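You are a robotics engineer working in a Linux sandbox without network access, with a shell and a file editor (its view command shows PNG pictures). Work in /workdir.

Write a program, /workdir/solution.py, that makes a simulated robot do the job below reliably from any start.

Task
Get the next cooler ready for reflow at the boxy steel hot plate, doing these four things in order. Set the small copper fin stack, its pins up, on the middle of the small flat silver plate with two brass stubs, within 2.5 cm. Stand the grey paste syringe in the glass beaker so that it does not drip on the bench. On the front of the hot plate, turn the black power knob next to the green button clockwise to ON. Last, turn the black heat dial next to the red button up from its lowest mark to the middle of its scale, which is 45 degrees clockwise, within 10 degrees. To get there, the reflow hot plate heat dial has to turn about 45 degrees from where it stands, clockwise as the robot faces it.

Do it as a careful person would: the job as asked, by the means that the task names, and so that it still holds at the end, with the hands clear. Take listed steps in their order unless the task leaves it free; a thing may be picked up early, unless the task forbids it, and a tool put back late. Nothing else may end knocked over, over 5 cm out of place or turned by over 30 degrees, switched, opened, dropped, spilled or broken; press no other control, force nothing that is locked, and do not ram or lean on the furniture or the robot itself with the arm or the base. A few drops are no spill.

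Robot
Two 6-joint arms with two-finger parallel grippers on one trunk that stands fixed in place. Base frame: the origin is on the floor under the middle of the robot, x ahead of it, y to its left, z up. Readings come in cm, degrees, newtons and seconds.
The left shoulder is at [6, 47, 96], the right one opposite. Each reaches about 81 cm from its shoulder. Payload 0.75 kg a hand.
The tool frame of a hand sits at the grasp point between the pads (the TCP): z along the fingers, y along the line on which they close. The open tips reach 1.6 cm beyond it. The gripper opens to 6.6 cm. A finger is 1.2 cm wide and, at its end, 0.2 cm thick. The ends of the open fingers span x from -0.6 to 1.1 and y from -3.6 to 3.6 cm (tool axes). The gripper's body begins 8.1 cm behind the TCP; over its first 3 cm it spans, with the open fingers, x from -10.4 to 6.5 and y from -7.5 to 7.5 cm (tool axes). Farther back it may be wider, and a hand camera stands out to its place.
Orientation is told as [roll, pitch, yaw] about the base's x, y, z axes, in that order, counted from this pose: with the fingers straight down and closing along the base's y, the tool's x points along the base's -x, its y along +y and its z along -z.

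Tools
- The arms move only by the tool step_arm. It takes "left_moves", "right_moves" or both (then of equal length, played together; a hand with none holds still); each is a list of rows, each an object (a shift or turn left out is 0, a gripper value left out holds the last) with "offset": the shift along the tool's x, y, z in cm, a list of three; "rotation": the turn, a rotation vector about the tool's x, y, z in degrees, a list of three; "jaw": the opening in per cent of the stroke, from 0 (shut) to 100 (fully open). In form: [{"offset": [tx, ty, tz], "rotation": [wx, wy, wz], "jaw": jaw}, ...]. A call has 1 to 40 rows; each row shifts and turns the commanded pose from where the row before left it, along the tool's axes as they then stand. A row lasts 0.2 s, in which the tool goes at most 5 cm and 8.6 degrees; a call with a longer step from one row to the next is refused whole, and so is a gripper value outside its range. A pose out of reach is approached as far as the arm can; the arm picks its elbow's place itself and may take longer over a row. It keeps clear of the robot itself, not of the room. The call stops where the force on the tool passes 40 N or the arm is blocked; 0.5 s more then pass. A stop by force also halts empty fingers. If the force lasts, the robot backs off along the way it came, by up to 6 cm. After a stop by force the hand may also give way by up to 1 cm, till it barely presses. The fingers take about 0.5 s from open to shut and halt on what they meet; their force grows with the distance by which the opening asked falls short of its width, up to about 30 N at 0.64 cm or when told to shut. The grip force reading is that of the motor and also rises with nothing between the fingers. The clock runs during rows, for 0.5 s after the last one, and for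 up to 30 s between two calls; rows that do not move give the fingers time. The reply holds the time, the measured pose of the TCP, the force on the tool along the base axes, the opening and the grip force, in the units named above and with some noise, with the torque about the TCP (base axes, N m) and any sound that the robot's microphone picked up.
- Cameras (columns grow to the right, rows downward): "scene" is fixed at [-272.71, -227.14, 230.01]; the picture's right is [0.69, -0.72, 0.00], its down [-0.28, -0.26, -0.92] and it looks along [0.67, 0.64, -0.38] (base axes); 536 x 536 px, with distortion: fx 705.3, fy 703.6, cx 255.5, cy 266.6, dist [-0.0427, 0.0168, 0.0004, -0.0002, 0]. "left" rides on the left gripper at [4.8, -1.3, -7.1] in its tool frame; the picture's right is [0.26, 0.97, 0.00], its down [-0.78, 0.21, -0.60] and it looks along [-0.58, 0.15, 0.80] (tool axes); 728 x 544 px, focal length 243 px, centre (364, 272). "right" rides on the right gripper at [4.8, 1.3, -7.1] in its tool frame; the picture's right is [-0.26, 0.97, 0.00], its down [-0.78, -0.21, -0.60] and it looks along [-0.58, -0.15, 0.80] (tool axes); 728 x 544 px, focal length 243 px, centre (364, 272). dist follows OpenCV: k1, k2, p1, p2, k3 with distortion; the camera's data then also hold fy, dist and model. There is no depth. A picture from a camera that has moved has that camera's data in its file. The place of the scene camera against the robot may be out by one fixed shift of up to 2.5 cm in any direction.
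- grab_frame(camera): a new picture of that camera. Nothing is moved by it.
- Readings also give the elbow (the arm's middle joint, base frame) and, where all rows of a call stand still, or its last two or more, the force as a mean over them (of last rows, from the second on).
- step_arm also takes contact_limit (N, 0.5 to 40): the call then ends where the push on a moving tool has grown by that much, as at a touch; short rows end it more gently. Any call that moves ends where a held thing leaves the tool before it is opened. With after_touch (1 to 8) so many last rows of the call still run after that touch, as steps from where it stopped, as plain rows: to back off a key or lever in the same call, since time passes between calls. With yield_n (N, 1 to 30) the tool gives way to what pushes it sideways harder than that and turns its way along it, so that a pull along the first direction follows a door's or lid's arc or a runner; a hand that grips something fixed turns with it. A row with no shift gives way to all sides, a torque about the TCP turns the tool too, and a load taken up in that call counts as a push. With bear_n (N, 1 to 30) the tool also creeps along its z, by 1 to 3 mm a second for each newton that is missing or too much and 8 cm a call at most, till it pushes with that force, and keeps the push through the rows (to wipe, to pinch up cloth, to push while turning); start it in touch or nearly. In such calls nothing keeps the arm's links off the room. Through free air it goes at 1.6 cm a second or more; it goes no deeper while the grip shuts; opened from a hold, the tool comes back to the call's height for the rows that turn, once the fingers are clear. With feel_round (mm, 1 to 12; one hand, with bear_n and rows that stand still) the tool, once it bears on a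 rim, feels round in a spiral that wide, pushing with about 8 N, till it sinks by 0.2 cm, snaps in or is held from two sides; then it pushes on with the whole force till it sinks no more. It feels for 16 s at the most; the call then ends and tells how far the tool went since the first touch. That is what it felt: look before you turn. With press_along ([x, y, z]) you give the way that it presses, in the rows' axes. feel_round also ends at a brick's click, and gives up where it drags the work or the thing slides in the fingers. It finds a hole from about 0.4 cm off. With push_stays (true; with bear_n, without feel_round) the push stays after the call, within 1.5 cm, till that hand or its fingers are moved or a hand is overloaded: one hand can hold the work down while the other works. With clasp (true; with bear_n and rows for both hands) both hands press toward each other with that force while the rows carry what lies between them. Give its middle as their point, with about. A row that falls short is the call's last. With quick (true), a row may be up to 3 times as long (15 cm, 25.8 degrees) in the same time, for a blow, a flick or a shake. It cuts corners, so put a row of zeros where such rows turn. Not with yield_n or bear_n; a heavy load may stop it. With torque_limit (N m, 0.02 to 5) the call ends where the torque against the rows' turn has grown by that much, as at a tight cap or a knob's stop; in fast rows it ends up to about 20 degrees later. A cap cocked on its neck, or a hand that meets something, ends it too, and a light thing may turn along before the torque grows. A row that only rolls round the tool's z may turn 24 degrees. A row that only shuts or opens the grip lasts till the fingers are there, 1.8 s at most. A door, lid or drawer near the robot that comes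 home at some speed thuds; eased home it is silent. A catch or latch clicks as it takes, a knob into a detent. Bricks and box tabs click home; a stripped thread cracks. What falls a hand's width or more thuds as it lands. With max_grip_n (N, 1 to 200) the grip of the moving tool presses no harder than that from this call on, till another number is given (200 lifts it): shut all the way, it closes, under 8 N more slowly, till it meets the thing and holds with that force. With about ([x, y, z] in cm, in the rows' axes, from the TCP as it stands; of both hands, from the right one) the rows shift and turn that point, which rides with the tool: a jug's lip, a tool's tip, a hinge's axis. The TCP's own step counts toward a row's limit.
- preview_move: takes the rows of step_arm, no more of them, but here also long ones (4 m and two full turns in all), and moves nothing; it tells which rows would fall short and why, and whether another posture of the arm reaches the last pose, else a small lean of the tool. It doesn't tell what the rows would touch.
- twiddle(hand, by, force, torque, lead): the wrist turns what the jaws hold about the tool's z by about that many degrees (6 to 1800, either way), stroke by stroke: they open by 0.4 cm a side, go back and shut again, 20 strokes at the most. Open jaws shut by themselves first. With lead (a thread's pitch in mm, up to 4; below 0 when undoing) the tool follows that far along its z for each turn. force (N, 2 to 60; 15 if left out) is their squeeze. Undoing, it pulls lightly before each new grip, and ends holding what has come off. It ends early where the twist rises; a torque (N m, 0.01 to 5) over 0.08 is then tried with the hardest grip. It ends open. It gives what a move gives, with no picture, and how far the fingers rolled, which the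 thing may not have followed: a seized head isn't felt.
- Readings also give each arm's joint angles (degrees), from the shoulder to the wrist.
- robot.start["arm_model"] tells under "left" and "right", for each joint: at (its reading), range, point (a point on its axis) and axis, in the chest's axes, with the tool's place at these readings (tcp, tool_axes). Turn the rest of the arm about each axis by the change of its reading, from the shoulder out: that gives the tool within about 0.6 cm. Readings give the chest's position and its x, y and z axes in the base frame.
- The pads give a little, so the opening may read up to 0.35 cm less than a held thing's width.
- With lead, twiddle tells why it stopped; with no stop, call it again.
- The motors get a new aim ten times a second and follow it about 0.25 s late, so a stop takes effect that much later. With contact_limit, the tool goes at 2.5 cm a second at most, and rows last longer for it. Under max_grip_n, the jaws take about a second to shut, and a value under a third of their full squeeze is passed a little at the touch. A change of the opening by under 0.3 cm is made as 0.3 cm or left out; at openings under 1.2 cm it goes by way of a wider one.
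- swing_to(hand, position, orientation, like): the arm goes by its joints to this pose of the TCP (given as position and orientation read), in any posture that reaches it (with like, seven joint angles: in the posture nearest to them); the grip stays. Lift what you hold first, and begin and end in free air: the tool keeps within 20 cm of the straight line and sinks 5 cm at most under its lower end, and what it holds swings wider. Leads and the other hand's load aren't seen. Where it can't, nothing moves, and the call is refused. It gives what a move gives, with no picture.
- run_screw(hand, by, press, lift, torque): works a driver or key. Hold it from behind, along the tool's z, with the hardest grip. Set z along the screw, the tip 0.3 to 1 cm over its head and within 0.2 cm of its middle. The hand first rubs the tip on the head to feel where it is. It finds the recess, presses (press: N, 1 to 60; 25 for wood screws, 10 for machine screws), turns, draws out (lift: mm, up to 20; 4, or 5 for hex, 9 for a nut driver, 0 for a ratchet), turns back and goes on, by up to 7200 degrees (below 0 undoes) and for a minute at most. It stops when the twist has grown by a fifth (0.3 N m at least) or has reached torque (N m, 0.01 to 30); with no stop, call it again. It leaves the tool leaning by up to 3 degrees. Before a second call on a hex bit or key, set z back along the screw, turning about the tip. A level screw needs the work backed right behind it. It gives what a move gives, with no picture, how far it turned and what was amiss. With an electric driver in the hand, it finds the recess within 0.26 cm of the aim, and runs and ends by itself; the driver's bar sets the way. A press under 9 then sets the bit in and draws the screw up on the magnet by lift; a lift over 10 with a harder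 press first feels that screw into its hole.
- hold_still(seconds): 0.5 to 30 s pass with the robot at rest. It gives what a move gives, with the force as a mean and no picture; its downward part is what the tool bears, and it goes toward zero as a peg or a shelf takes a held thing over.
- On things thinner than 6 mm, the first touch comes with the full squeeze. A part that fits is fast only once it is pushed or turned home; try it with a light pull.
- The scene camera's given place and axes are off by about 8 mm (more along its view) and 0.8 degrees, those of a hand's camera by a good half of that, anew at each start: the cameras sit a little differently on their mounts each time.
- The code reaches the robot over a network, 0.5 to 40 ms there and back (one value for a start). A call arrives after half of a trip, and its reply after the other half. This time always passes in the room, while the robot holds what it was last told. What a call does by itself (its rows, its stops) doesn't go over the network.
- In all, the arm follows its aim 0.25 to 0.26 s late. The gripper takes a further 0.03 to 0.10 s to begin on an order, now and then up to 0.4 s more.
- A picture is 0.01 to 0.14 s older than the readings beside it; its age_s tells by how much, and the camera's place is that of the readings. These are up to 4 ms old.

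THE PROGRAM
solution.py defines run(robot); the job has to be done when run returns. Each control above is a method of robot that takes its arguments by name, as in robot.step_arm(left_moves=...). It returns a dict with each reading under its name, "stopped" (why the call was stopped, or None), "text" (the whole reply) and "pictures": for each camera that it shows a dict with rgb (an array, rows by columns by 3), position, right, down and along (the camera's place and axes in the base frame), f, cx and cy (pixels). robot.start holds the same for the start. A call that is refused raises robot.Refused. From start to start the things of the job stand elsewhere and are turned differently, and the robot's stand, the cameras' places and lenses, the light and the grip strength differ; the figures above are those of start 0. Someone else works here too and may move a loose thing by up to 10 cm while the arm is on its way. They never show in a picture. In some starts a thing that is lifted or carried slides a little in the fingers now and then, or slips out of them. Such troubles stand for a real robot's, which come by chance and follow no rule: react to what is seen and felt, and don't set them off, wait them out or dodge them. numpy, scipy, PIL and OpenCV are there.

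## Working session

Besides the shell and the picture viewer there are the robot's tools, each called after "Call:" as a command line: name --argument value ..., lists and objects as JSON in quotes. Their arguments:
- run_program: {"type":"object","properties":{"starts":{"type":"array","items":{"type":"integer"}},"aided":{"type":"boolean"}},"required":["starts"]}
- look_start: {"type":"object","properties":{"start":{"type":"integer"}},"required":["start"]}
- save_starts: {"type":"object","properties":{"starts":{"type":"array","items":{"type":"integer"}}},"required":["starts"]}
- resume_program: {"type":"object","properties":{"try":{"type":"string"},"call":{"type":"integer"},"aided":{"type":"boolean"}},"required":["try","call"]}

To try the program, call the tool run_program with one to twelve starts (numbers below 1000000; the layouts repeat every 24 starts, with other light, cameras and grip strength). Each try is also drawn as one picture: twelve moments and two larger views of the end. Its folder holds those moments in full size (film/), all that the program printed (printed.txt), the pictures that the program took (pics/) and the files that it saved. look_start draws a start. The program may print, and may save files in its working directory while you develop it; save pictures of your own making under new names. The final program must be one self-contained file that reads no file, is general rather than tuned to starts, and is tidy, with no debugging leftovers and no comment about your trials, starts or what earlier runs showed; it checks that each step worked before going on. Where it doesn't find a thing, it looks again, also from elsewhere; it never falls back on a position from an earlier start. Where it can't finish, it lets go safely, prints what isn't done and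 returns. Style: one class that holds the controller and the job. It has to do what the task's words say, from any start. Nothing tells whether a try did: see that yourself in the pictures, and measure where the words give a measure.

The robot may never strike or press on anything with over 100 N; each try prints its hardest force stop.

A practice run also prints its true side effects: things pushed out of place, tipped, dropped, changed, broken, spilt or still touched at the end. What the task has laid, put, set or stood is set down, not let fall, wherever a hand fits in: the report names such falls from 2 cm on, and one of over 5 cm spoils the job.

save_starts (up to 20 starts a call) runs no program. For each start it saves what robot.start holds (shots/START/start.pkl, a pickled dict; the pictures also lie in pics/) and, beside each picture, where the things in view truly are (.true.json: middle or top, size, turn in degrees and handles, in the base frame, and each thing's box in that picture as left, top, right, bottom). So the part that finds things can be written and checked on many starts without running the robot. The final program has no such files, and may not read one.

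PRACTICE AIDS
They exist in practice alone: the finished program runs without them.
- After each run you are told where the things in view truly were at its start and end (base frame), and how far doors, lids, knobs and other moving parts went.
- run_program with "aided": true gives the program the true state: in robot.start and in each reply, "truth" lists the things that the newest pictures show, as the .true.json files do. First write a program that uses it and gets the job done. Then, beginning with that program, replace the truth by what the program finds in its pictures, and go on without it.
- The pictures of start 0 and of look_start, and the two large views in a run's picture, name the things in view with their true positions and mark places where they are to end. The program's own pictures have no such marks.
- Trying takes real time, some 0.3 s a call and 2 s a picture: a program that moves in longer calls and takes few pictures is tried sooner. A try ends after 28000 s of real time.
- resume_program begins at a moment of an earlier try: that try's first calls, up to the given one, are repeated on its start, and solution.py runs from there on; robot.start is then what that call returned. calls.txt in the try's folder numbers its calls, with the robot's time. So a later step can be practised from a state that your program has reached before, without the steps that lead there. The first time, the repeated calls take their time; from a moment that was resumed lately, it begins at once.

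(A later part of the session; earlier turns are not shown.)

View /workdir/tmp/a.png

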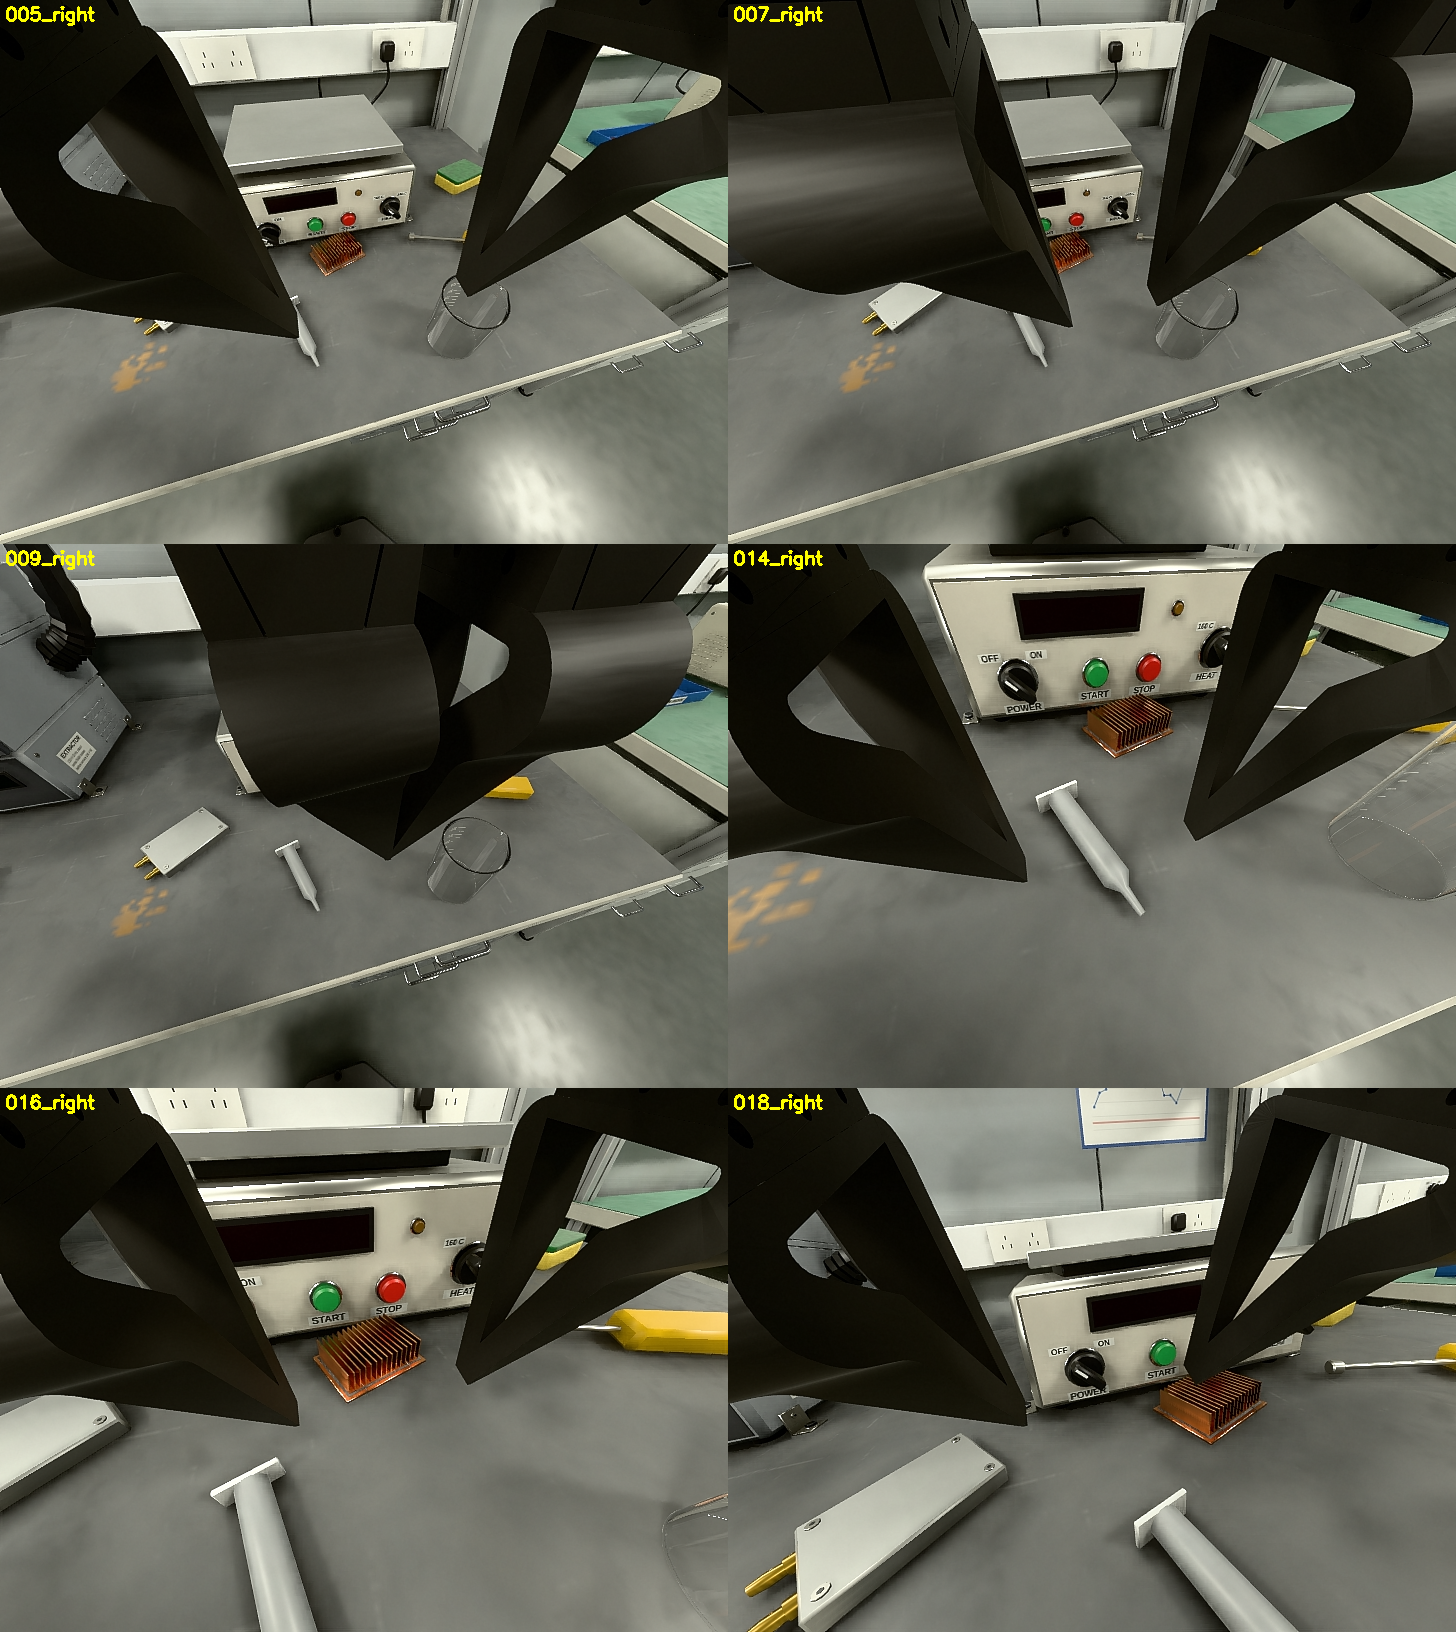

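View /workdir/tmp/b.png

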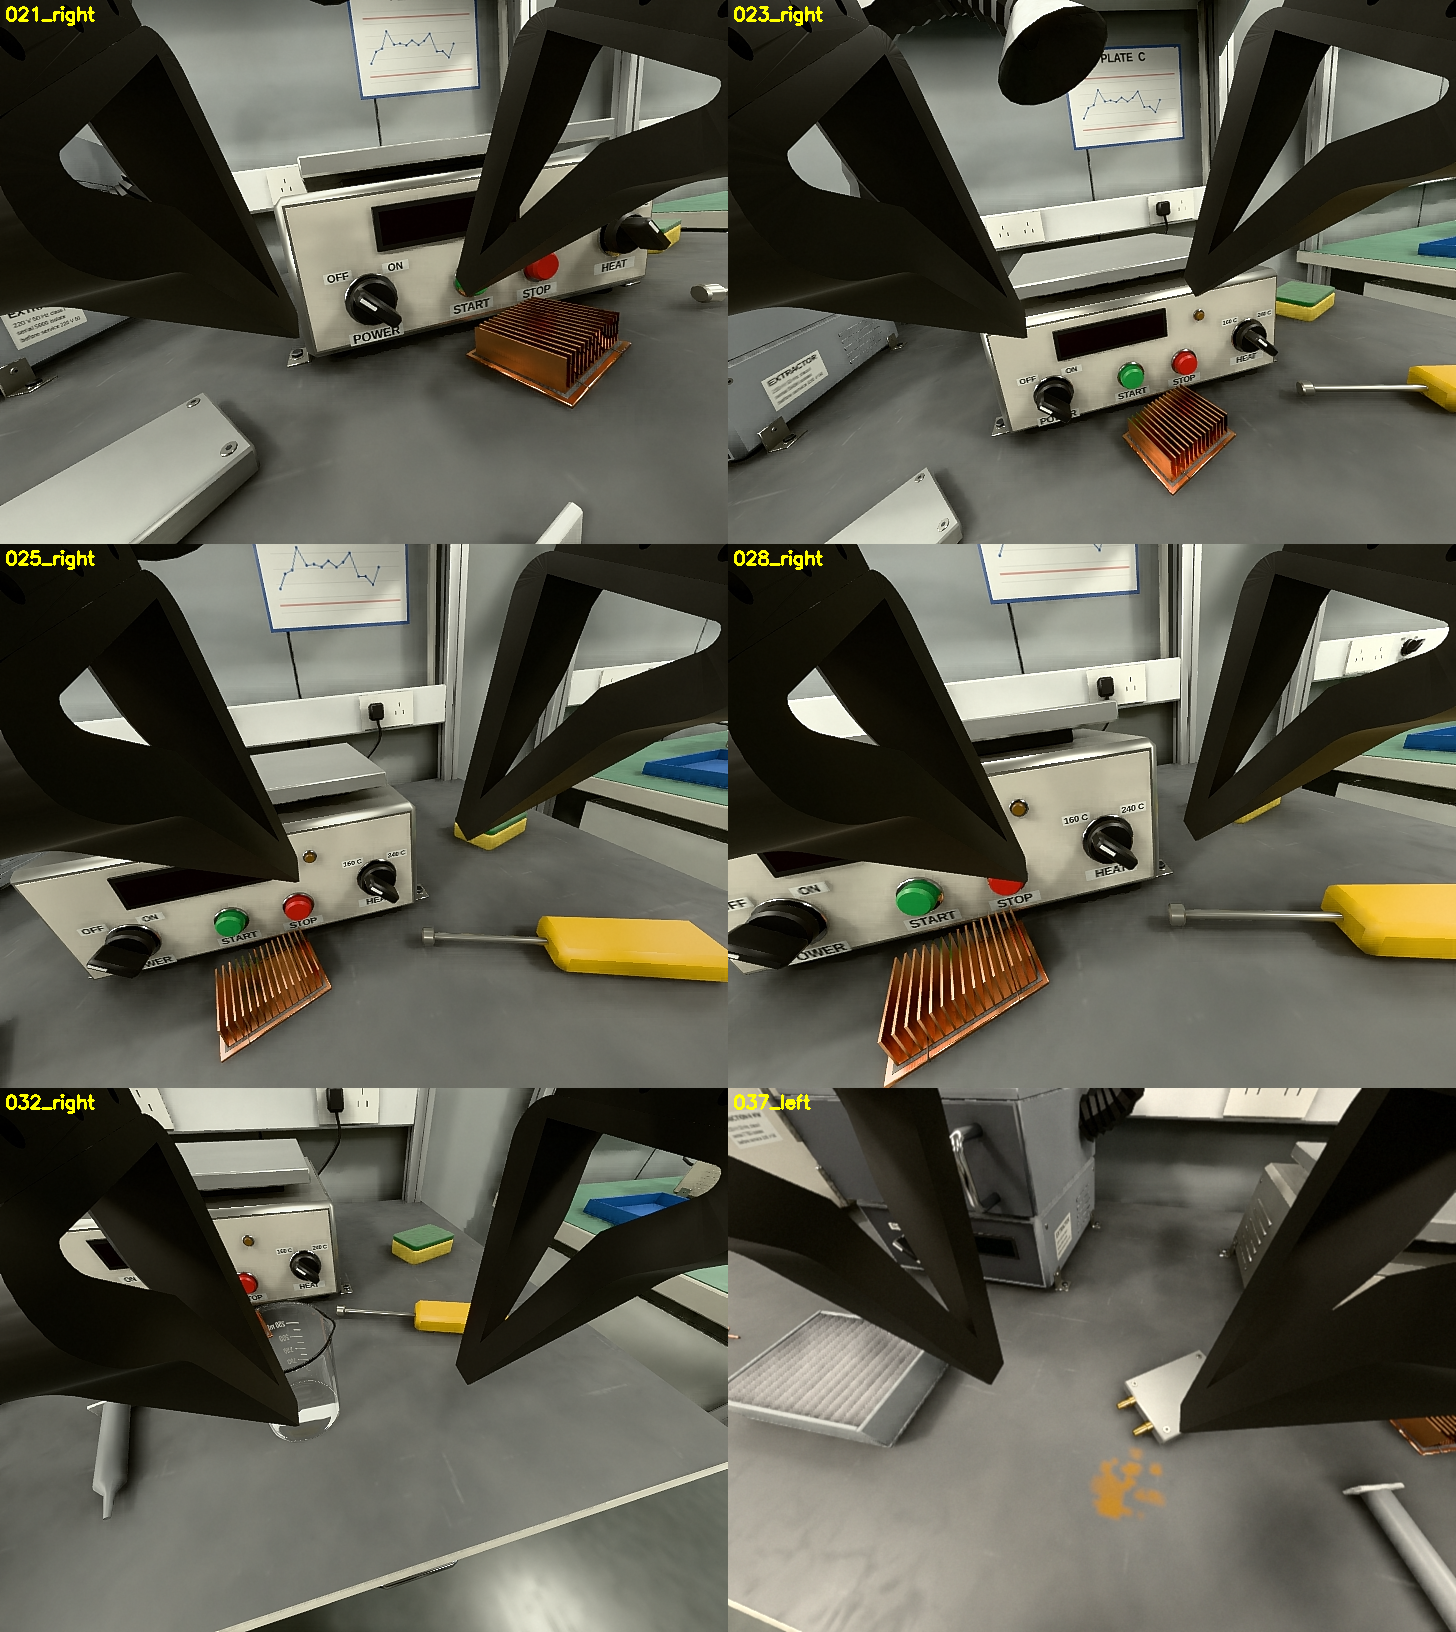

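```bash
cd /workdir; cat > kin.py <<'E'
import numpy as np
from scipy.spatial.transform import Rotation as Rot
R0=np.diag([-1.,1,-1])
def R_of(rpy): return Rot.from_euler('xyz',rpy,degrees=True).as_matrix()@R0
def rpy_of(R): return Rot.from_matrix(R@R0).as_euler('xyz',degrees=True)
def rot(axis,deg): return Rot.from_rotvec(np.asarray(axis,float)/np.linalg.norm(axis)*np.radians(deg)).as_matrix()
def zero_model(m,chest):
    idx=[0,1,3,4,5,6]
    ax=np.array(m['axis'])[idx]; pt=np.array(m['point'])[idx]+chest; at=np.array(m['at'])[idx]
    p=np.array(m['tcp'])+chest; R=np.array(m['tool_axes']).T
    for i in range(5,-1,-1):
        Q=rot(ax[i],-at[i]); c=pt[i].copy()
        p=Q@(p-c)+c; R=Q@R
        for j in range(i+1,6): ax[j]=Q@ax[j]; pt[j]=Q@(pt[j]-c)+c
    return ax,pt,p,R
E
python - <<'E'
import pickle,numpy as np
from kin import *
np.set_printoptions(precision=3,suppress=True)
for s in (0,5):
  d=pickle.load(open(f'shots/{s}/start.pkl','rb'))
  for h in('left','right'):
    ax,pt,p,R=zero_model(d['arm_model'][h],np.array([0,0,96.]))
    print(h);print(np.hstack([ax,pt]));print(p);print(R)
# camera mount nominal
for h in('left','right'):
  A=[];B=[]
  for s in range(24):
    d=pickle.load(open(f'shots/{s}/start.pkl','rb'));c=d['pictures'][h]
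    R=R_of(d[h+'_orientation']);p=np.array(d[h+'_position'])
    A.append(R.T@(c['position']-p));B.append(R.T@np.array([c['right'],c['down'],c['along']]).T)
  print(h,np.mean(A,0),np.std(A,0));print(np.mean(B,0),np.std(B,0).max())
E
```

```text
left
[[  0.      0.     -1.      6.     47.     91.19 ]
 [  0.      1.      0.      6.     47.     96.   ]
 [  0.      1.      0.     11.956  46.995 125.995]
 [ -0.     -0.     -1.     11.958  46.997 146.002]
 [  0.      1.     -0.     11.96   46.996 155.997]
 [ -0.     -0.     -1.     11.963  47.001 166.468]]
[ 11.958  46.996 175.969]
[[ 1.     0.001 -0.001]
 [-0.001  1.     0.   ]
 [ 0.001 -0.     1.   ]]
right
[[  0.      0.      1.      6.    -47.     91.2  ]
 [ -0.      1.      0.      6.    -47.     96.   ]
 [ -0.      1.      0.     11.954 -46.998 126.004]
 [ -0.     -0.      1.     11.956 -47.002 146.007]
 [ -0.      1.      0.     11.961 -47.007 156.004]
 [  0.      0.      1.     11.96  -47.006 166.474]]
[ 11.955 -47.    175.975]
[[ 1.    -0.001 -0.001]
 [ 0.001  1.     0.   ]
 [ 0.001 -0.     1.   ]]
left
[[  0.      0.     -1.      6.     47.     91.2  ]
 [  0.      1.      0.      6.     47.     96.   ]
 [  0.      1.      0.     11.955  46.999 126.003]
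 [ -0.     -0.     -1.     11.962  46.999 146.   ]
 [  0.      1.      0.     11.966  47.003 156.   ]
 [ -0.     -0.     -1.     11.965  46.997 166.471]]
[ 11.956  47.002 175.972]
[[ 1.     0.001 -0.001]
 [-0.001  1.     0.   ]
 [ 0.001 -0.     1.   ]]
right
[[  0.      0.      1.      6.    -47.     91.19 ]
 [ -0.      1.      0.      6.    -47.     96.   ]
 [ -0.      1.      0.     11.958 -47.001 126.004]
 [  0.     -0.      1.     11.968 -47.003 145.999]
 [ -0.      1.      0.     11.964 -46.997 156.001]
 [  0.     -0.      1.     11.966 -47.    166.482]]
[ 11.962 -46.999 175.982]
[[ 1.    -0.001 -0.001]
 [ 0.001  1.    -0.   ]
 [ 0.001  0.     1.   ]]
left [ 4.793 -1.27  -7.08 ] [0.017 0.022 0.015]
[[ 0.256 -0.776 -0.577]
 [ 0.967  0.206  0.153]
 [ 0.    -0.597  0.803]] 0.0009765495723224606
right [ 4.812  1.259 -7.074] [0.046 0.045 0.02 ]
[[-0.256 -0.776 -0.577]
 [ 0.967 -0.205 -0.153]
 [-0.    -0.597  0.802]] 0.0010085236224117778
```

```bash
cd /workdir; cat >> kin.py <<'E'
SH={'left':np.array([6,47,96.]),'right':np.array([6,-47,96.])}
SG={'left':-1,'right':1}
LO=np.array([-175,-104,2,-175,-105,-175.]);HI=np.array([175,70,178,175,126,175.])
def Ry(a): a=np.radians(a);c,s=np.cos(a),np.sin(a);return np.array([[c,0,s],[0,1,0],[-s,0,c]])
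def Rz(a): a=np.radians(a);c,s=np.cos(a),np.sin(a);return np.array([[c,-s,0],[s,c,0],[0,0,1]])
def Rx(a): a=np.radians(a);c,s=np.cos(a),np.sin(a);return np.array([[1,0,0],[0,c,-s],[0,s,c]])
def q6(r,h): return np.array(r[h+'_joint angles'])[[0,1,3,4,5,6]]
def fk(h,q):
    s=SG[h];A=Rz(s*q[0])@Ry(q[1]);B=A@Ry(q[2]);R=B@Rz(s*q[3])@Ry(q[4])@Rz(s*q[5])
    return SH[h]+A@[5.96,0,30]+B@[0,0,30]+R[:,2]*19.97,R
def ik(h,p,R):
    s=SG[h];w=p-R[:,2]*19.97-SH[h];a=np.degrees(np.arctan2(w[1],w[0]));r=np.hypot(w[0],w[1]);d=np.hypot(r,w[2])
    L=np.hypot(5.96,30);off=np.degrees(np.arctan2(5.96,30))
    c=(d*d-L*L-900)/(2*L*30)
    if abs(c)>1: return None
    e=np.arccos(c);q1=np.degrees(np.arctan2(r,w[2])-np.arctan2(30*np.sin(e),L+30*np.cos(e)))-off;q2=np.degrees(e)+off
    M=(Rz(a)@Ry(q1+q2)).T@R
    q4=np.degrees(np.arccos(np.clip(M[2,2],-1,1)));q3=np.degrees(np.arctan2(M[1,2],M[0,2]));q5=np.degrees(np.arctan2(M[2,1],-M[2,0]))
    return np.array([s*a,q1,q2,s*q3,q4,s*q5])
def ok(h,p,R,m=5):
    q=ik(h,np.array(p,float),R)
    return q is not None and (q>LO+m).all() and (q<HI-m).all() and q[2]>25 and q[4]>15
E
cat > dev.py <<'E'
import numpy as np, pickle, time
from kin import *
class X:
    def __init__(s,robot):
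        s.r=robot; s.last=robot.start; s.log=[]; s.moves=[]
        s.cmd={h:s.pose(h) for h in('left','right')}
    def pose(s,h): return np.array(s.last[h+'_position'],float),R_of(s.last[h+'_orientation'])
    def go(s,h,p,R,jaw=None,step=3,still=2,say=False,**kw):
        if np.ndim(R)==1: R=R_of(R)
        p0,Ra=s.cmd[h]; p=np.array(p,float); Rb=R
        rv=Rot.from_matrix(Ra.T@Rb).as_rotvec()
        n=int(max(np.linalg.norm(p-p0)/step,np.degrees(np.linalg.norm(rv))/7))+1
        rows=[];R=Ra
        for i in range(n):
            row={'offset':(R.T@(p-p0)/n).tolist(),'rotation':np.degrees(rv/n).tolist()}
            if jaw is not None: row['jaw']=jaw
            rows.append(row); R=R@Rot.from_rotvec(rv/n).as_matrix()
        rows+=[{}]*still
        s.last=s.r.step_arm(**{h+'_moves':rows},**kw); s.cmd[h]=(p,Rb)
        s.moves.append((h,p,Rb,{k:v for k,v in s.last.items() if k!='pictures'}))
        if say or s.last['stopped']: print('go',h,p.round(2),rpy_of(Rb).round(1),'->',s.last[h+'_position'],s.last[h+'_orientation'],'F',s.last[h+'_ft_force'],'q',s.last[h+'_joint angles'],'w',s.last[h+'_grip_width'],s.last[h+'_finger_force'],s.last['stopped'])
        if s.last['stopped']: print(s.last['text'][:400]); s.cmd[h]=s.pose(h)
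        return s.last
    def exact(s,h,p,R,n=2,**kw):
        if np.ndim(R)==1: R=R_of(R)
        p=np.array(p,float)
        for i in range(n+1):
            m,M=s.pose(h); c,C=s.cmd[h]
            s.go(h,c+p-m,R@M.T@C,**kw)
    def pic(s,h,tag=''):
        r=s.r.grab_frame(camera=h)
        s.log.append(dict(h=h,tag=tag,pic=r['pictures'][h],truth=r.get('truth'),read={k:v for k,v in s.last.items() if k not in('pictures','truth')},cmd=s.cmd[h])); return r
    def save(s): pickle.dump(dict(log=s.log,moves=s.moves,start=s.r.start),open('log.pkl','wb'))
E
cat > solution.py <<'E'
import sys; sys.path.insert(0,'/workdir')
from dev import *
def run(robot):
    x=X(robot); rng=np.random.default_rng(1)
    T={t['name']:t for t in robot.start['truth']}
    k=np.array(T['reflow hot plate power switch']['centre']); mid=k+[1,-10,0]
    r=robot.preview_move(right_moves=[{'offset':[-40,0,0]}]); print(r)
    r=robot.preview_move(right_moves=[{'offset':[0,0,1]}]); print(r)
    park={'left':[25,50,115],'right':[25,-50,115]}
    for h in('right','left'):
        o='left' if h=='right' else 'right'
        x.go(o,park[o],[0,0,0]); n=0
        while n<36:
            p=np.array([rng.uniform(28,k[0]-6),mid[1]+rng.uniform(-22,28),rng.uniform(102,114)])
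            yaw=np.degrees(np.arctan2(mid[1]-p[1],mid[0]-p[0]+8))+(15 if h=='right' else -15)+rng.uniform(-45,45)
            R=R_of([rng.uniform(-20,20),rng.uniform(-40,10),yaw])
            p0,Ra=x.cmd[h]; rv=Rot.from_matrix(Ra.T@R).as_rotvec()
            if not all(ok(h,p0+(p-p0)*t,Ra@Rot.from_rotvec(rv*t).as_matrix()) for t in np.linspace(.1,1,10)): continue
            x.go(h,p,R,still=3); x.pic(h); n+=1
    x.save()
E
```

```text
(no output)
```

Call:
run_program --starts '[5,7,13]' --aided true

```text
start 5: the program ran to its end; ended at 203 s after 148 calls; force stops 0; side effects: none; picture: runs/004_start5/film.png
truly, at the start (base frame, cm): pasted fin stack middle [47.8, -6.9, 86.1], turned 97.0 degrees; dull cold plate middle [48.7, 16.9, 85.7], turned 161.0 degrees; paste syringe middle [34.7, 4.1, 85.9], turned -118.0 degrees; glass beaker middle [33.9, -8.7, 89.7], turned -59.0 degrees; reflow hot plate power switch middle [56.8, 4.8, 89.8], turned to 0.0 degrees (shut 0.0, open 90.0); reflow hot plate heat dial middle [56.8, -15.8, 91.0], turned to 0.0 degrees (shut 0.0, open 90.0); reflow hot plate stop button middle [57.3, -8.4, 89.8], slid to -0.0 (shut 0.0, open 0.4); reflow hot plate start button middle [57.3, -2.8, 89.8], slid to -0.0 (shut 0.0, open 0.4); contact thermometer middle [50.8, -28.6, 86.2], turned 70.0 degrees
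truly, at the end (base frame, cm): pasted fin stack middle [47.8, -6.9, 86.1], turned 97.0 degrees; dull cold plate middle [48.7, 16.9, 85.7], turned 161.0 degrees; paste syringe middle [34.7, 4.1, 85.9], turned -118.0 degrees; glass beaker middle [33.9, -8.7, 89.7], turned -59.0 degrees; reflow hot plate power switch middle [56.8, 4.8, 89.8], turned to 0.0 degrees (shut 0.0, open 90.0); reflow hot plate heat dial middle [56.8, -15.8, 91.0], turned to 0.0 degrees (shut 0.0, open 90.0); reflow hot plate start button middle [57.3, -2.8, 89.8], slid to -0.0 (shut 0.0, open 0.4); reflow hot plate stop button middle [57.3, -8.4, 89.8], slid to -0.0 (shut 0.0, open 0.4); new filter cartridge middle [45.0, 52.0, 87.0], turned -87.0 degrees; fume extractor filter door middle [63.2, 49.5, 100.6], turned to 0.0 degrees (shut 0.0, open 110.0); contact thermometer middle [50.8, -28.6, 86.2], turned 70.0 degrees
truly, parts that move: reflow hot plate power switch turns from 0 (shut) to 90 (open) degrees: 0 at the start, 0 to 0 on the way, 0 at the end; reflow hot plate heat dial turns from 0 (shut) to 90 (open) degrees: 0 at the start, 0 to 0 on the way, 0 at the end; reflow hot plate stop button slides from 0 (shut) to 4 (open) mm: -0 at the start, -0 to -0 on the way, -0 at the end; reflow hot plate start button slides from 0 (shut) to 4 (open) mm: -0 at the start, -0 to -0 on the way, -0 at the end; fume extractor filter door turns from 0 (shut) to 110 (open) degrees: 0 at the start, 0 to 0 on the way, 0 at the end; fume extractor power switch turns from 0 (shut) to 90 (open) degrees: 0 at the start, 0 to 0 on the way, 0 at the end; soldering bench solder drawer slides from 0 (shut) to 384 (open) mm: 0 at the start, 0 to 0 on the way, 0 at the end; fume extractor fan turns from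 0 (shut) to 360 (open) degrees: 0 at the start, 0 to 0 on the way, 0 at the end
8, 89.8], 'handles': [[56.0, 4.8, 89.8]], 'moves': 'turns', 'axis': [1.0, 0.0, 0.0], 'pivot': [57.9, 4.8, 89.8], 'now': 0.0, 'shut_open': [0.0, 90.0]}, {'name': 'reflow hot plate heat dial', 'centre': [56.8, -15.8, 91.0], 'handles': [[56.0, -15.8, 91.0]], 'moves': 'turns', 'axis': [1.0, 0.0, 0.0], 'pivot': [57.9, -15.8, 91.0], 'now': 0.0, 'shut_open': [0.0, 90.0]}, {'name': 'reflow hot plate stop button', 'centre': [57.3, -8.4, 89.8], 'handles': [[56.9, -8.4, 89.8]], 'moves': 'slides', 'axis': [1.0, 0.0, 0.0], 'now': -0.0, 'shut_open': [0.0, 0.4]}, {'name': 'reflow hot plate start button', 'centre': [57.3, -2.8, 89.8], 'handles': [[56.9, -2.8, 89.8]], 'moves': 'slides', 'axis': [1.0, 0.0, 0.0], 'now': -0.0, 'shut_open': [0.0, 0.4]}, {'name': 'contact thermometer', 'centre': [50.8, -28.6, 86.2], 'size': [21.0, 4.0, 2.4], 'yaw': 70.0, 'tilt': 0, 'foot_top_z': [85.0, 87.4]}], 'pictures': {}}
{'stopped': None, 'text': 'every row is in reach', 'every row is in reach': '', 'truth': [{'name': 'pasted fin stack', 'centre': [47.8, -6.9, 86.1], 'size': [8.0, 6.0, 2.3], 'yaw': 97.0, 'tilt': 0, 'foot_top_z': [85.0, 87.3]}, {'name': 'dull cold plate', 'centre': [48.7, 16.9, 85.7], 'size': [11.8, 7.0, 1.4], 'yaw': 161.0, 'tilt': 0, 'foot_top_z': [85.0, 86.4]}, {'name': 'paste syringe', 'centre': [34.7, 4.1, 85.9], 'size': [10.6, 1.8, 1.8], 'yaw': -118.0, 'tilt': 0, 'foot_top_z': [85.0, 86.8]}, {'name': 'glass beaker', 'centre': [33.9, -8.7, 89.7], 'size': [7.5, 7.1, 9.5], 'yaw': -59.0, 'tilt': 0, 'foot_top_z': [85.0, 94.5]}, {'name': 'reflow hot plate power switch', 'centre': [56.8, 4.8, 89.8], 'handles': [[56.0, 4.8, 89.8]], 'moves': 'turns', 'axis': [1.0, 0.0, 0.0], 'pivot': [57.9, 4.8, 89.8], 'now': 0.0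, 'shut_open': [0.0, 90.0]}, {'name': 'reflow hot plate heat dial', 'centre': [56.8, -15.8, 91.0], 'handles': [[56.0, -15.8, 91.0]], 'moves': 'turns', 'axis': [1.0, 0.0, 0.0], 'pivot': [57.9, -15.8, 91.0], 'now': 0.0, 'shut_open': [0.0, 90.0]}, {'name': 'reflow hot plate stop button', 'centre': [57.3, -8.4, 89.8], 'handles': [[56.9, -8.4, 89.8]], 'moves': 'slides', 'axis': [1.0, 0.0, 0.0], 'now': -0.0, 'shut_open': [0.0, 0.4]}, {'name': 'reflow hot plate start button', 'centre': [57.3, -2.8, 89.8], 'handles': [[56.9, -2.8, 89.8]], 'moves': 'slides', 'axis': [1.0, 0.0, 0.0], 'now': -0.0, 'shut_open': [0.0, 0.4]}, {'name': 'contact thermometer', 'centre': [50.8, -28.6, 86.2], 'size': [21.0, 4.0, 2.4], 'yaw': 70.0, 'tilt': 0, 'foot_top_z': [85.0, 87.4]}], 'pictures': {}}

start 7: the program ran to its end; ended at 202 s after 148 calls; force stops 0; side effects: none; picture: runs/004_start7/film.png
truly, at the start (base frame, cm): pasted fin stack middle [50.0, -5.1, 86.1], turned 11.0 degrees; dull cold plate middle [53.2, 6.7, 85.7], turned -6.0 degrees; paste syringe middle [42.9, 5.1, 85.9], turned 93.0 degrees; glass beaker middle [36.9, -17.6, 89.7], turned -88.0 degrees; reflow hot plate power switch middle [61.8, 9.8, 89.8], turned to 0.0 degrees (shut 0.0, open 90.0); reflow hot plate heat dial middle [61.8, -10.8, 91.0], turned to 0.0 degrees (shut 0.0, open 90.0); contact thermometer middle [47.5, -31.6, 86.2], turned 70.0 degrees; reflow hot plate stop button middle [62.4, -3.4, 89.8], slid to -0.0 (shut 0.0, open 0.4); reflow hot plate start button middle [62.3, 2.3, 89.8], slid to -0.0 (shut 0.0, open 0.4)
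truly, at the end (base frame, cm): pasted fin stack middle [50.0, -5.1, 86.1], turned 11.0 degrees; dull cold plate middle [53.2, 6.7, 85.7], turned -6.0 degrees; paste syringe middle [42.9, 5.1, 85.9], turned 93.0 degrees; glass beaker middle [36.9, -17.6, 89.7], turned -88.0 degrees; reflow hot plate power switch middle [61.8, 9.8, 89.8], turned to 0.0 degrees (shut 0.0, open 90.0); reflow hot plate heat dial middle [61.8, -10.8, 91.0], turned to 0.0 degrees (shut 0.0, open 90.0); contact thermometer middle [47.5, -31.6, 86.2], turned 70.0 degrees; reflow hot plate start button middle [62.3, 2.3, 89.8], slid to -0.0 (shut 0.0, open 0.4); reflow hot plate stop button middle [62.4, -3.4, 89.8], slid to -0.0 (shut 0.0, open 0.4); new filter cartridge middle [50.0, 57.0, 87.0], turned -87.0 degrees
truly, parts that move: reflow hot plate power switch turns from 0 (shut) to 90 (open) degrees: 0 at the start, 0 to 0 on the way, 0 at the end; reflow hot plate heat dial turns from 0 (shut) to 90 (open) degrees: 0 at the start, 0 to 0 on the way, 0 at the end; reflow hot plate stop button slides from 0 (shut) to 4 (open) mm: -0 at the start, -0 to -0 on the way, -0 at the end; reflow hot plate start button slides from 0 (shut) to 4 (open) mm: -0 at the start, -0 to -0 on the way, -0 at the end; soldering bench solder drawer slides from 0 (shut) to 384 (open) mm: 0 at the start, 0 to 0 on the way, 0 at the end; fume extractor filter door turns from 0 (shut) to 110 (open) degrees: 0 at the start, 0 to 0 on the way, 0 at the end; fume extractor power switch turns from 0 (shut) to 90 (open) degrees: 0 at the start, 0 to 0 on the way, 0 at the end; fume extractor fan turns from 0 (shut) to 360 (open) degrees: 0 at the start, 0 to 0 on the way, 0 at the end
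1.8, 9.8, 89.8], 'handles': [[61.0, 9.8, 89.8]], 'moves': 'turns', 'axis': [1.0, 0.0, 0.0], 'pivot': [62.9, 9.8, 89.8], 'now': 0.0, 'shut_open': [0.0, 90.0]}, {'name': 'reflow hot plate heat dial', 'centre': [61.8, -10.8, 91.0], 'handles': [[61.0, -10.8, 91.0]], 'moves': 'turns', 'axis': [1.0, 0.0, 0.0], 'pivot': [62.9, -10.8, 91.0], 'now': 0.0, 'shut_open': [0.0, 90.0]}, {'name': 'contact thermometer', 'centre': [47.5, -31.6, 86.2], 'size': [21.0, 4.0, 2.4], 'yaw': 70.0, 'tilt': 0, 'foot_top_z': [85.0, 87.4]}, {'name': 'reflow hot plate stop button', 'centre': [62.4, -3.4, 89.8], 'handles': [[61.9, -3.4, 89.8]], 'moves': 'slides', 'axis': [1.0, 0.0, 0.0], 'now': -0.0, 'shut_open': [0.0, 0.4]}, {'name': 'reflow hot plate start button', 'centre': [62.3, 2.3, 89.8], 'handles': [[61.9, 2.3, 89.8]], 'moves': 'slides', 'axis': [1.0, 0.0, 0.0], 'now': -0.0, 'shut_open': [0.0, 0.4]}], 'pictures': {}}
{'stopped': None, 'text': 'every row is in reach', 'every row is in reach': '', 'truth': [{'name': 'pasted fin stack', 'centre': [50.0, -5.1, 86.1], 'size': [8.0, 6.0, 2.3], 'yaw': 11.0, 'tilt': 0, 'foot_top_z': [85.0, 87.3]}, {'name': 'dull cold plate', 'centre': [53.2, 6.7, 85.7], 'size': [11.8, 7.0, 1.4], 'yaw': -6.0, 'tilt': 0, 'foot_top_z': [85.0, 86.4]}, {'name': 'paste syringe', 'centre': [42.9, 5.1, 85.9], 'size': [10.6, 1.8, 1.8], 'yaw': 93.0, 'tilt': 0, 'foot_top_z': [85.0, 86.8]}, {'name': 'glass beaker', 'centre': [36.9, -17.6, 89.7], 'size': [7.5, 7.1, 9.5], 'yaw': -88.0, 'tilt': 0, 'foot_top_z': [85.0, 94.5]}, {'name': 'reflow hot plate power switch', 'centre': [61.8, 9.8, 89.8], 'handles': [[61.0, 9.8, 89.8]], 'moves': 'turns', 'axis': [1.0, 0.0, 0.0], 'pivot': [62.9, 9.8, 89.8], 'now': 0.0, 'shut_open': [0.0, 90.0]}, {'name': 'reflow hot plate heat dial', 'centre':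 [61.8, -10.8, 91.0], 'handles': [[61.0, -10.8, 91.0]], 'moves': 'turns', 'axis': [1.0, 0.0, 0.0], 'pivot': [62.9, -10.8, 91.0], 'now': 0.0, 'shut_open': [0.0, 90.0]}, {'name': 'contact thermometer', 'centre': [47.5, -31.6, 86.2], 'size': [21.0, 4.0, 2.4], 'yaw': 70.0, 'tilt': 0, 'foot_top_z': [85.0, 87.4]}, {'name': 'reflow hot plate stop button', 'centre': [62.4, -3.4, 89.8], 'handles': [[61.9, -3.4, 89.8]], 'moves': 'slides', 'axis': [1.0, 0.0, 0.0], 'now': -0.0, 'shut_open': [0.0, 0.4]}, {'name': 'reflow hot plate start button', 'centre': [62.3, 2.3, 89.8], 'handles': [[61.9, 2.3, 89.8]], 'moves': 'slides', 'axis': [1.0, 0.0, 0.0], 'now': -0.0, 'shut_open': [0.0, 0.4]}], 'pictures': {}}

start 13: the program ran to its end; ended at 206 s after 148 calls; force stops 0; side effects: none; picture: runs/004_start13/film.png
truly, at the start (base frame, cm): pasted fin stack middle [50.3, 0.3, 86.1], turned 153.0 degrees; dull cold plate middle [41.0, 17.5, 85.7], turned -104.0 degrees; paste syringe middle [39.0, 3.3, 85.9], turned -85.0 degrees; glass beaker middle [42.3, -14.5, 89.7], turned -104.0 degrees; reflow hot plate power switch middle [56.8, 4.8, 89.8], turned to 0.0 degrees (shut 0.0, open 90.0); reflow hot plate heat dial middle [56.8, -15.8, 91.0], turned to 0.0 degrees (shut 0.0, open 90.0); reflow hot plate stop button middle [57.3, -8.4, 89.8], slid to -0.0 (shut 0.0, open 0.4); reflow hot plate start button middle [57.3, -2.8, 89.8], slid to -0.0 (shut 0.0, open 0.4); contact thermometer middle [42.5, -31.8, 86.2], turned 70.0 degrees
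truly, at the end (base frame, cm): pasted fin stack middle [50.3, 0.3, 86.1], turned 153.0 degrees; dull cold plate middle [41.0, 17.5, 85.7], turned -104.0 degrees; paste syringe middle [39.0, 3.3, 85.9], turned -85.0 degrees; glass beaker middle [42.3, -14.5, 89.7], turned -104.0 degrees; reflow hot plate power switch middle [56.8, 4.8, 89.8], turned to 0.0 degrees (shut 0.0, open 90.0); reflow hot plate heat dial middle [56.8, -15.8, 91.0], turned to 0.0 degrees (shut 0.0, open 90.0); reflow hot plate start button middle [57.3, -2.8, 89.8], slid to -0.0 (shut 0.0, open 0.4); reflow hot plate stop button middle [57.3, -8.4, 89.8], slid to -0.0 (shut 0.0, open 0.4); contact thermometer middle [42.5, -31.8, 86.2], turned 70.0 degrees; new filter cartridge middle [45.0, 52.0, 87.0], turned -87.0 degrees; fume extractor filter door middle [63.2, 49.5, 100.6], turned to 0.0 degrees (shut 0.0, open 110.0)
truly, parts that move: reflow hot plate power switch turns from 0 (shut) to 90 (open) degrees: 0 at the start, 0 to 0 on the way, 0 at the end; reflow hot plate heat dial turns from 0 (shut) to 90 (open) degrees: 0 at the start, 0 to 0 on the way, 0 at the end; reflow hot plate stop button slides from 0 (shut) to 4 (open) mm: -0 at the start, -0 to -0 on the way, -0 at the end; reflow hot plate start button slides from 0 (shut) to 4 (open) mm: -0 at the start, -0 to -0 on the way, -0 at the end; fume extractor filter door turns from 0 (shut) to 110 (open) degrees: 0 at the start, 0 to 0 on the way, 0 at the end; fume extractor power switch turns from 0 (shut) to 90 (open) degrees: 0 at the start, 0 to 0 on the way, 0 at the end; soldering bench solder drawer slides from 0 (shut) to 384 (open) mm: 0 at the start, 0 to 0 on the way, 0 at the end; fume extractor fan turns from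 0 (shut) to 360 (open) degrees: 0 at the start, 0 to 0 on the way, 0 at the end
 89.8], 'handles': [[56.0, 4.8, 89.8]], 'moves': 'turns', 'axis': [1.0, 0.0, 0.0], 'pivot': [57.9, 4.8, 89.8], 'now': 0.0, 'shut_open': [0.0, 90.0]}, {'name': 'reflow hot plate heat dial', 'centre': [56.8, -15.8, 91.0], 'handles': [[56.0, -15.8, 91.0]], 'moves': 'turns', 'axis': [1.0, 0.0, 0.0], 'pivot': [57.9, -15.8, 91.0], 'now': 0.0, 'shut_open': [0.0, 90.0]}, {'name': 'reflow hot plate stop button', 'centre': [57.3, -8.4, 89.8], 'handles': [[56.9, -8.4, 89.8]], 'moves': 'slides', 'axis': [1.0, 0.0, 0.0], 'now': -0.0, 'shut_open': [0.0, 0.4]}, {'name': 'reflow hot plate start button', 'centre': [57.3, -2.8, 89.8], 'handles': [[56.9, -2.8, 89.8]], 'moves': 'slides', 'axis': [1.0, 0.0, 0.0], 'now': -0.0, 'shut_open': [0.0, 0.4]}, {'name': 'contact thermometer', 'centre': [42.5, -31.8, 86.2], 'size': [21.0, 4.0, 2.4], 'yaw': 70.0, 'tilt': 0, 'foot_top_z': [85.0, 87.4]}], 'pictures': {}}
{'stopped': None, 'text': 'every row is in reach', 'every row is in reach': '', 'truth': [{'name': 'pasted fin stack', 'centre': [50.3, 0.3, 86.1], 'size': [8.0, 6.0, 2.3], 'yaw': 153.0, 'tilt': 0, 'foot_top_z': [85.0, 87.3]}, {'name': 'dull cold plate', 'centre': [41.0, 17.5, 85.7], 'size': [11.8, 7.0, 1.4], 'yaw': -104.0, 'tilt': 0, 'foot_top_z': [85.0, 86.4]}, {'name': 'paste syringe', 'centre': [39.0, 3.3, 85.9], 'size': [10.6, 1.8, 1.8], 'yaw': -85.0, 'tilt': 0, 'foot_top_z': [85.0, 86.8]}, {'name': 'glass beaker', 'centre': [42.3, -14.5, 89.7], 'size': [7.5, 7.1, 9.5], 'yaw': -104.0, 'tilt': 0, 'foot_top_z': [85.0, 94.5]}, {'name': 'reflow hot plate power switch', 'centre': [56.8, 4.8, 89.8], 'handles': [[56.0, 4.8, 89.8]], 'moves': 'turns', 'axis': [1.0, 0.0, 0.0], 'pivot': [57.9, 4.8, 89.8], 'now': 0.0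, 'shut_open': [0.0, 90.0]}, {'name': 'reflow hot plate heat dial', 'centre': [56.8, -15.8, 91.0], 'handles': [[56.0, -15.8, 91.0]], 'moves': 'turns', 'axis': [1.0, 0.0, 0.0], 'pivot': [57.9, -15.8, 91.0], 'now': 0.0, 'shut_open': [0.0, 90.0]}, {'name': 'reflow hot plate stop button', 'centre': [57.3, -8.4, 89.8], 'handles': [[56.9, -8.4, 89.8]], 'moves': 'slides', 'axis': [1.0, 0.0, 0.0], 'now': -0.0, 'shut_open': [0.0, 0.4]}, {'name': 'reflow hot plate start button', 'centre': [57.3, -2.8, 89.8], 'handles': [[56.9, -2.8, 89.8]], 'moves': 'slides', 'axis': [1.0, 0.0, 0.0], 'now': -0.0, 'shut_open': [0.0, 0.4]}, {'name': 'contact thermometer', 'centre': [42.5, -31.8, 86.2], 'size': [21.0, 4.0, 2.4], 'yaw': 70.0, 'tilt': 0, 'foot_top_z': [85.0, 87.4]}], 'pictures': {}}
```

```bash
cd /workdir; cut -c1-400 runs/004_start5/printed.txt | head -3; python - <<'E'
import pickle,numpy as np,cv2
from kin import *
np.set_printoptions(precision=2,suppress=True,linewidth=160)
D=pickle.load(open('runs/004_start5/log.pkl','rb'))
prev={}
for h,p,R,r in D['moves'][1:22]:
    q=q6(r,h); qc=ik(h,p,R); pf,Rf=fk(h,q)
    print(h,'dq',(qc-prev[h]).round(0) if h in prev else '', 'err',q-qc,'pos',np.array(r[h+'_position'])-p,'fk',pf-r[h+'_position'])
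    prev[h]=qc
ims=[cv2.resize(cv2.rotate(l['pic']['rgb'][:,:,::-1].copy(),cv2.ROTATE_180),(364,272),interpolation=cv2.INTER_AREA) for l in D['log'][::4]][:16]
cv2.imwrite('tmp/a.png',np.vstack([np.hstack(ims[i:i+4]) for i in range(0,16,4)]))
E
```

```text
{'stopped': None, 'text': 'right hand would fall short: row 1 (row 1: joint 5 at its end (1 is at the shoulder); short by 28.1 cm and 0.0 degrees; no clear posture reaches the last pose from here)', 'right hand would fall short': 'row 1 (row 1: joint 5 at its end (1 is at the shoulder); short by 28.1 cm and 0.0 degrees; no clear posture reaches the last pose from here)', 'truth': [{'name': 'pasted
{'stopped': None, 'text': 'every row is in reach', 'every row is in reach': '', 'truth': [{'name': 'pasted fin stack', 'centre': [47.8, -6.9, 86.1], 'size': [8.0, 6.0, 2.3], 'yaw': 97.0, 'tilt': 0, 'foot_top_z': [85.0, 87.3]}, {'name': 'dull cold plate', 'centre': [48.7, 16.9, 85.7], 'size': [11.8, 7.0, 1.4], 'yaw': 161.0, 'tilt': 0, 'foot_top_z': [85.0, 86.4]}, {'name': 'paste syringe', 'centre':
right dq  err [-0.1  -0.47  0.1   0.17 -0.1  -0.12] pos [-0.05 -0.11  0.34] fk [-0.01  0.01 -0.04]
right dq [-12.  -1.   4.  -5.  -3. -75.] err [-0.18  0.66 -0.09  0.4   0.04 -0.03] pos [ 0.12  0.13 -0.46] fk [ 0.01 -0.04  0.02]
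right dq [ 26.  12. -16.   2.  -9. 129.] err [-0.09 -0.55  0.41 -0.06 -0.32 -0.33] pos [ 0.02 -0.1   0.34] fk [ 0.04 -0.01 -0.05]
right dq [-20.  -1.  -9.  -2.  13. -88.] err [-0.06  0.17 -0.86  0.42  0.67  0.06] pos [-0.1  -0.    0.26] fk [-0.03  0.   -0.  ]
right dq [-13. -33.  51.  22. -17. -51.] err [-0.26  1.36 -0.66  0.25  0.19  0.04] pos [ 0.51  0.2  -0.48] fk [-0.03 -0.02  0.02]
right dq [-10.  -7.  14.   6. -12.  -9.] err [-0.38  1.08 -0.41  0.41  0.66 -0.2 ] pos [ 0.25 -0.02 -0.34] fk [-0.02  0.01 -0.02]
right dq [ 12.  15. -23. -34. -10.  57.] err [-0.5  -0.6   0.38  0.95 -0.06 -0.51] pos [-0.15 -0.23  0.16] fk [-0.01  0.02  0.05]
right dq [ 14.  11.  -7. -14.  13.  42.] err [-0.23 -0.6   0.41  0.4  -0.28 -0.36] pos [-0.09 -0.18  0.27] fk [ 0.03  0.03 -0.05]
right dq [ 22.  18. -29.  11.   1.   0.] err [-0.06 -0.91  1.15 -0.32 -0.03  0.13] pos [-0.03 -0.39  0.27] fk [ 0.04 -0.02 -0.05]
right dq [-38. -26.  41.  20. -13. -61.] err [-0.25  1.4  -0.29  0.53  0.21 -0.34] pos [ 0.24  0.11 -0.96] fk [0.02 0.02 0.03]
right dq [ 27.  -7.  10. -24.   8.  57.] err [-0.15  0.75 -0.15  0.28 -0.33 -0.45] pos [ 0.13  0.23 -0.41] fk [ 0.03  0.   -0.04]
right dq [  3.  41. -54. -21.   6.  12.] err [-0.11 -0.32 -0.24  0.5   0.15 -0.41] pos [-0.01 -0.03  0.33] fk [-0.04  0.    0.02]
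right dq [ -3. -11.  10.  30.  21. -48.] err [ 0.06  1.63 -0.32  0.11  0.17 -0.24] pos [ 0.08  0.23 -1.25] fk [-0.01  0.03  0.05]
right dq [  0. -16.  36.  -4. -60.  42.] err [-0.19  1.58 -0.55  0.4   0.62 -0.5 ] pos [ 0.15  0.13 -1.29] fk [ 0.01 -0.04  0.04]
right dq [ -4.  11. -22. -14.  19. -38.] err [-0.07 -0.4  -0.05  0.67  0.46 -0.23] pos [-0.21 -0.04  0.33] fk [-0.01 -0.05 -0.03]
right dq [ -6. -30.  30.  28.   9.  14.] err [-0.18  1.09 -0.47  0.28  0.12 -0.49] pos [ 0.29  0.24 -0.48] fk [-0.04 -0.01  0.01]
right dq [ 10.  12. -18. -18.  30. -11.] err [-0.17 -0.75  0.27  0.26 -0.02  0.11] pos [-0.09 -0.21  0.33] fk [-0.02 -0.02  0.  ]
right dq [ 13.   9.   5. -20. -41.  39.] err [-0.06 -0.72  0.01  0.39  0.32 -0.61] pos [-0.12 -0.18  0.57] fk [ 0.02 -0.03 -0.03]
right dq [-20. -12.  10.  31.  27. -39.] err [-0.06  1.31 -0.61  0.25  0.   -0.35] pos [ 0.24  0.38 -0.56] fk [-0.02 -0.03  0.01]
right dq [ 16.   0.   6. -25. -29.  33.] err [-0.   -0.6  -0.4   0.14  0.56 -0.19] pos [-0.01 -0.14  0.63] fk [-0.04  0.04  0.02]
right dq [-37. -24.  16.  49.  -8. -81.] err [-0.65  1.04 -0.15  1.03  0.33 -0.82] pos [ 0.27  0.03 -0.5 ] fk [0.04 0.01 0.  ]
```

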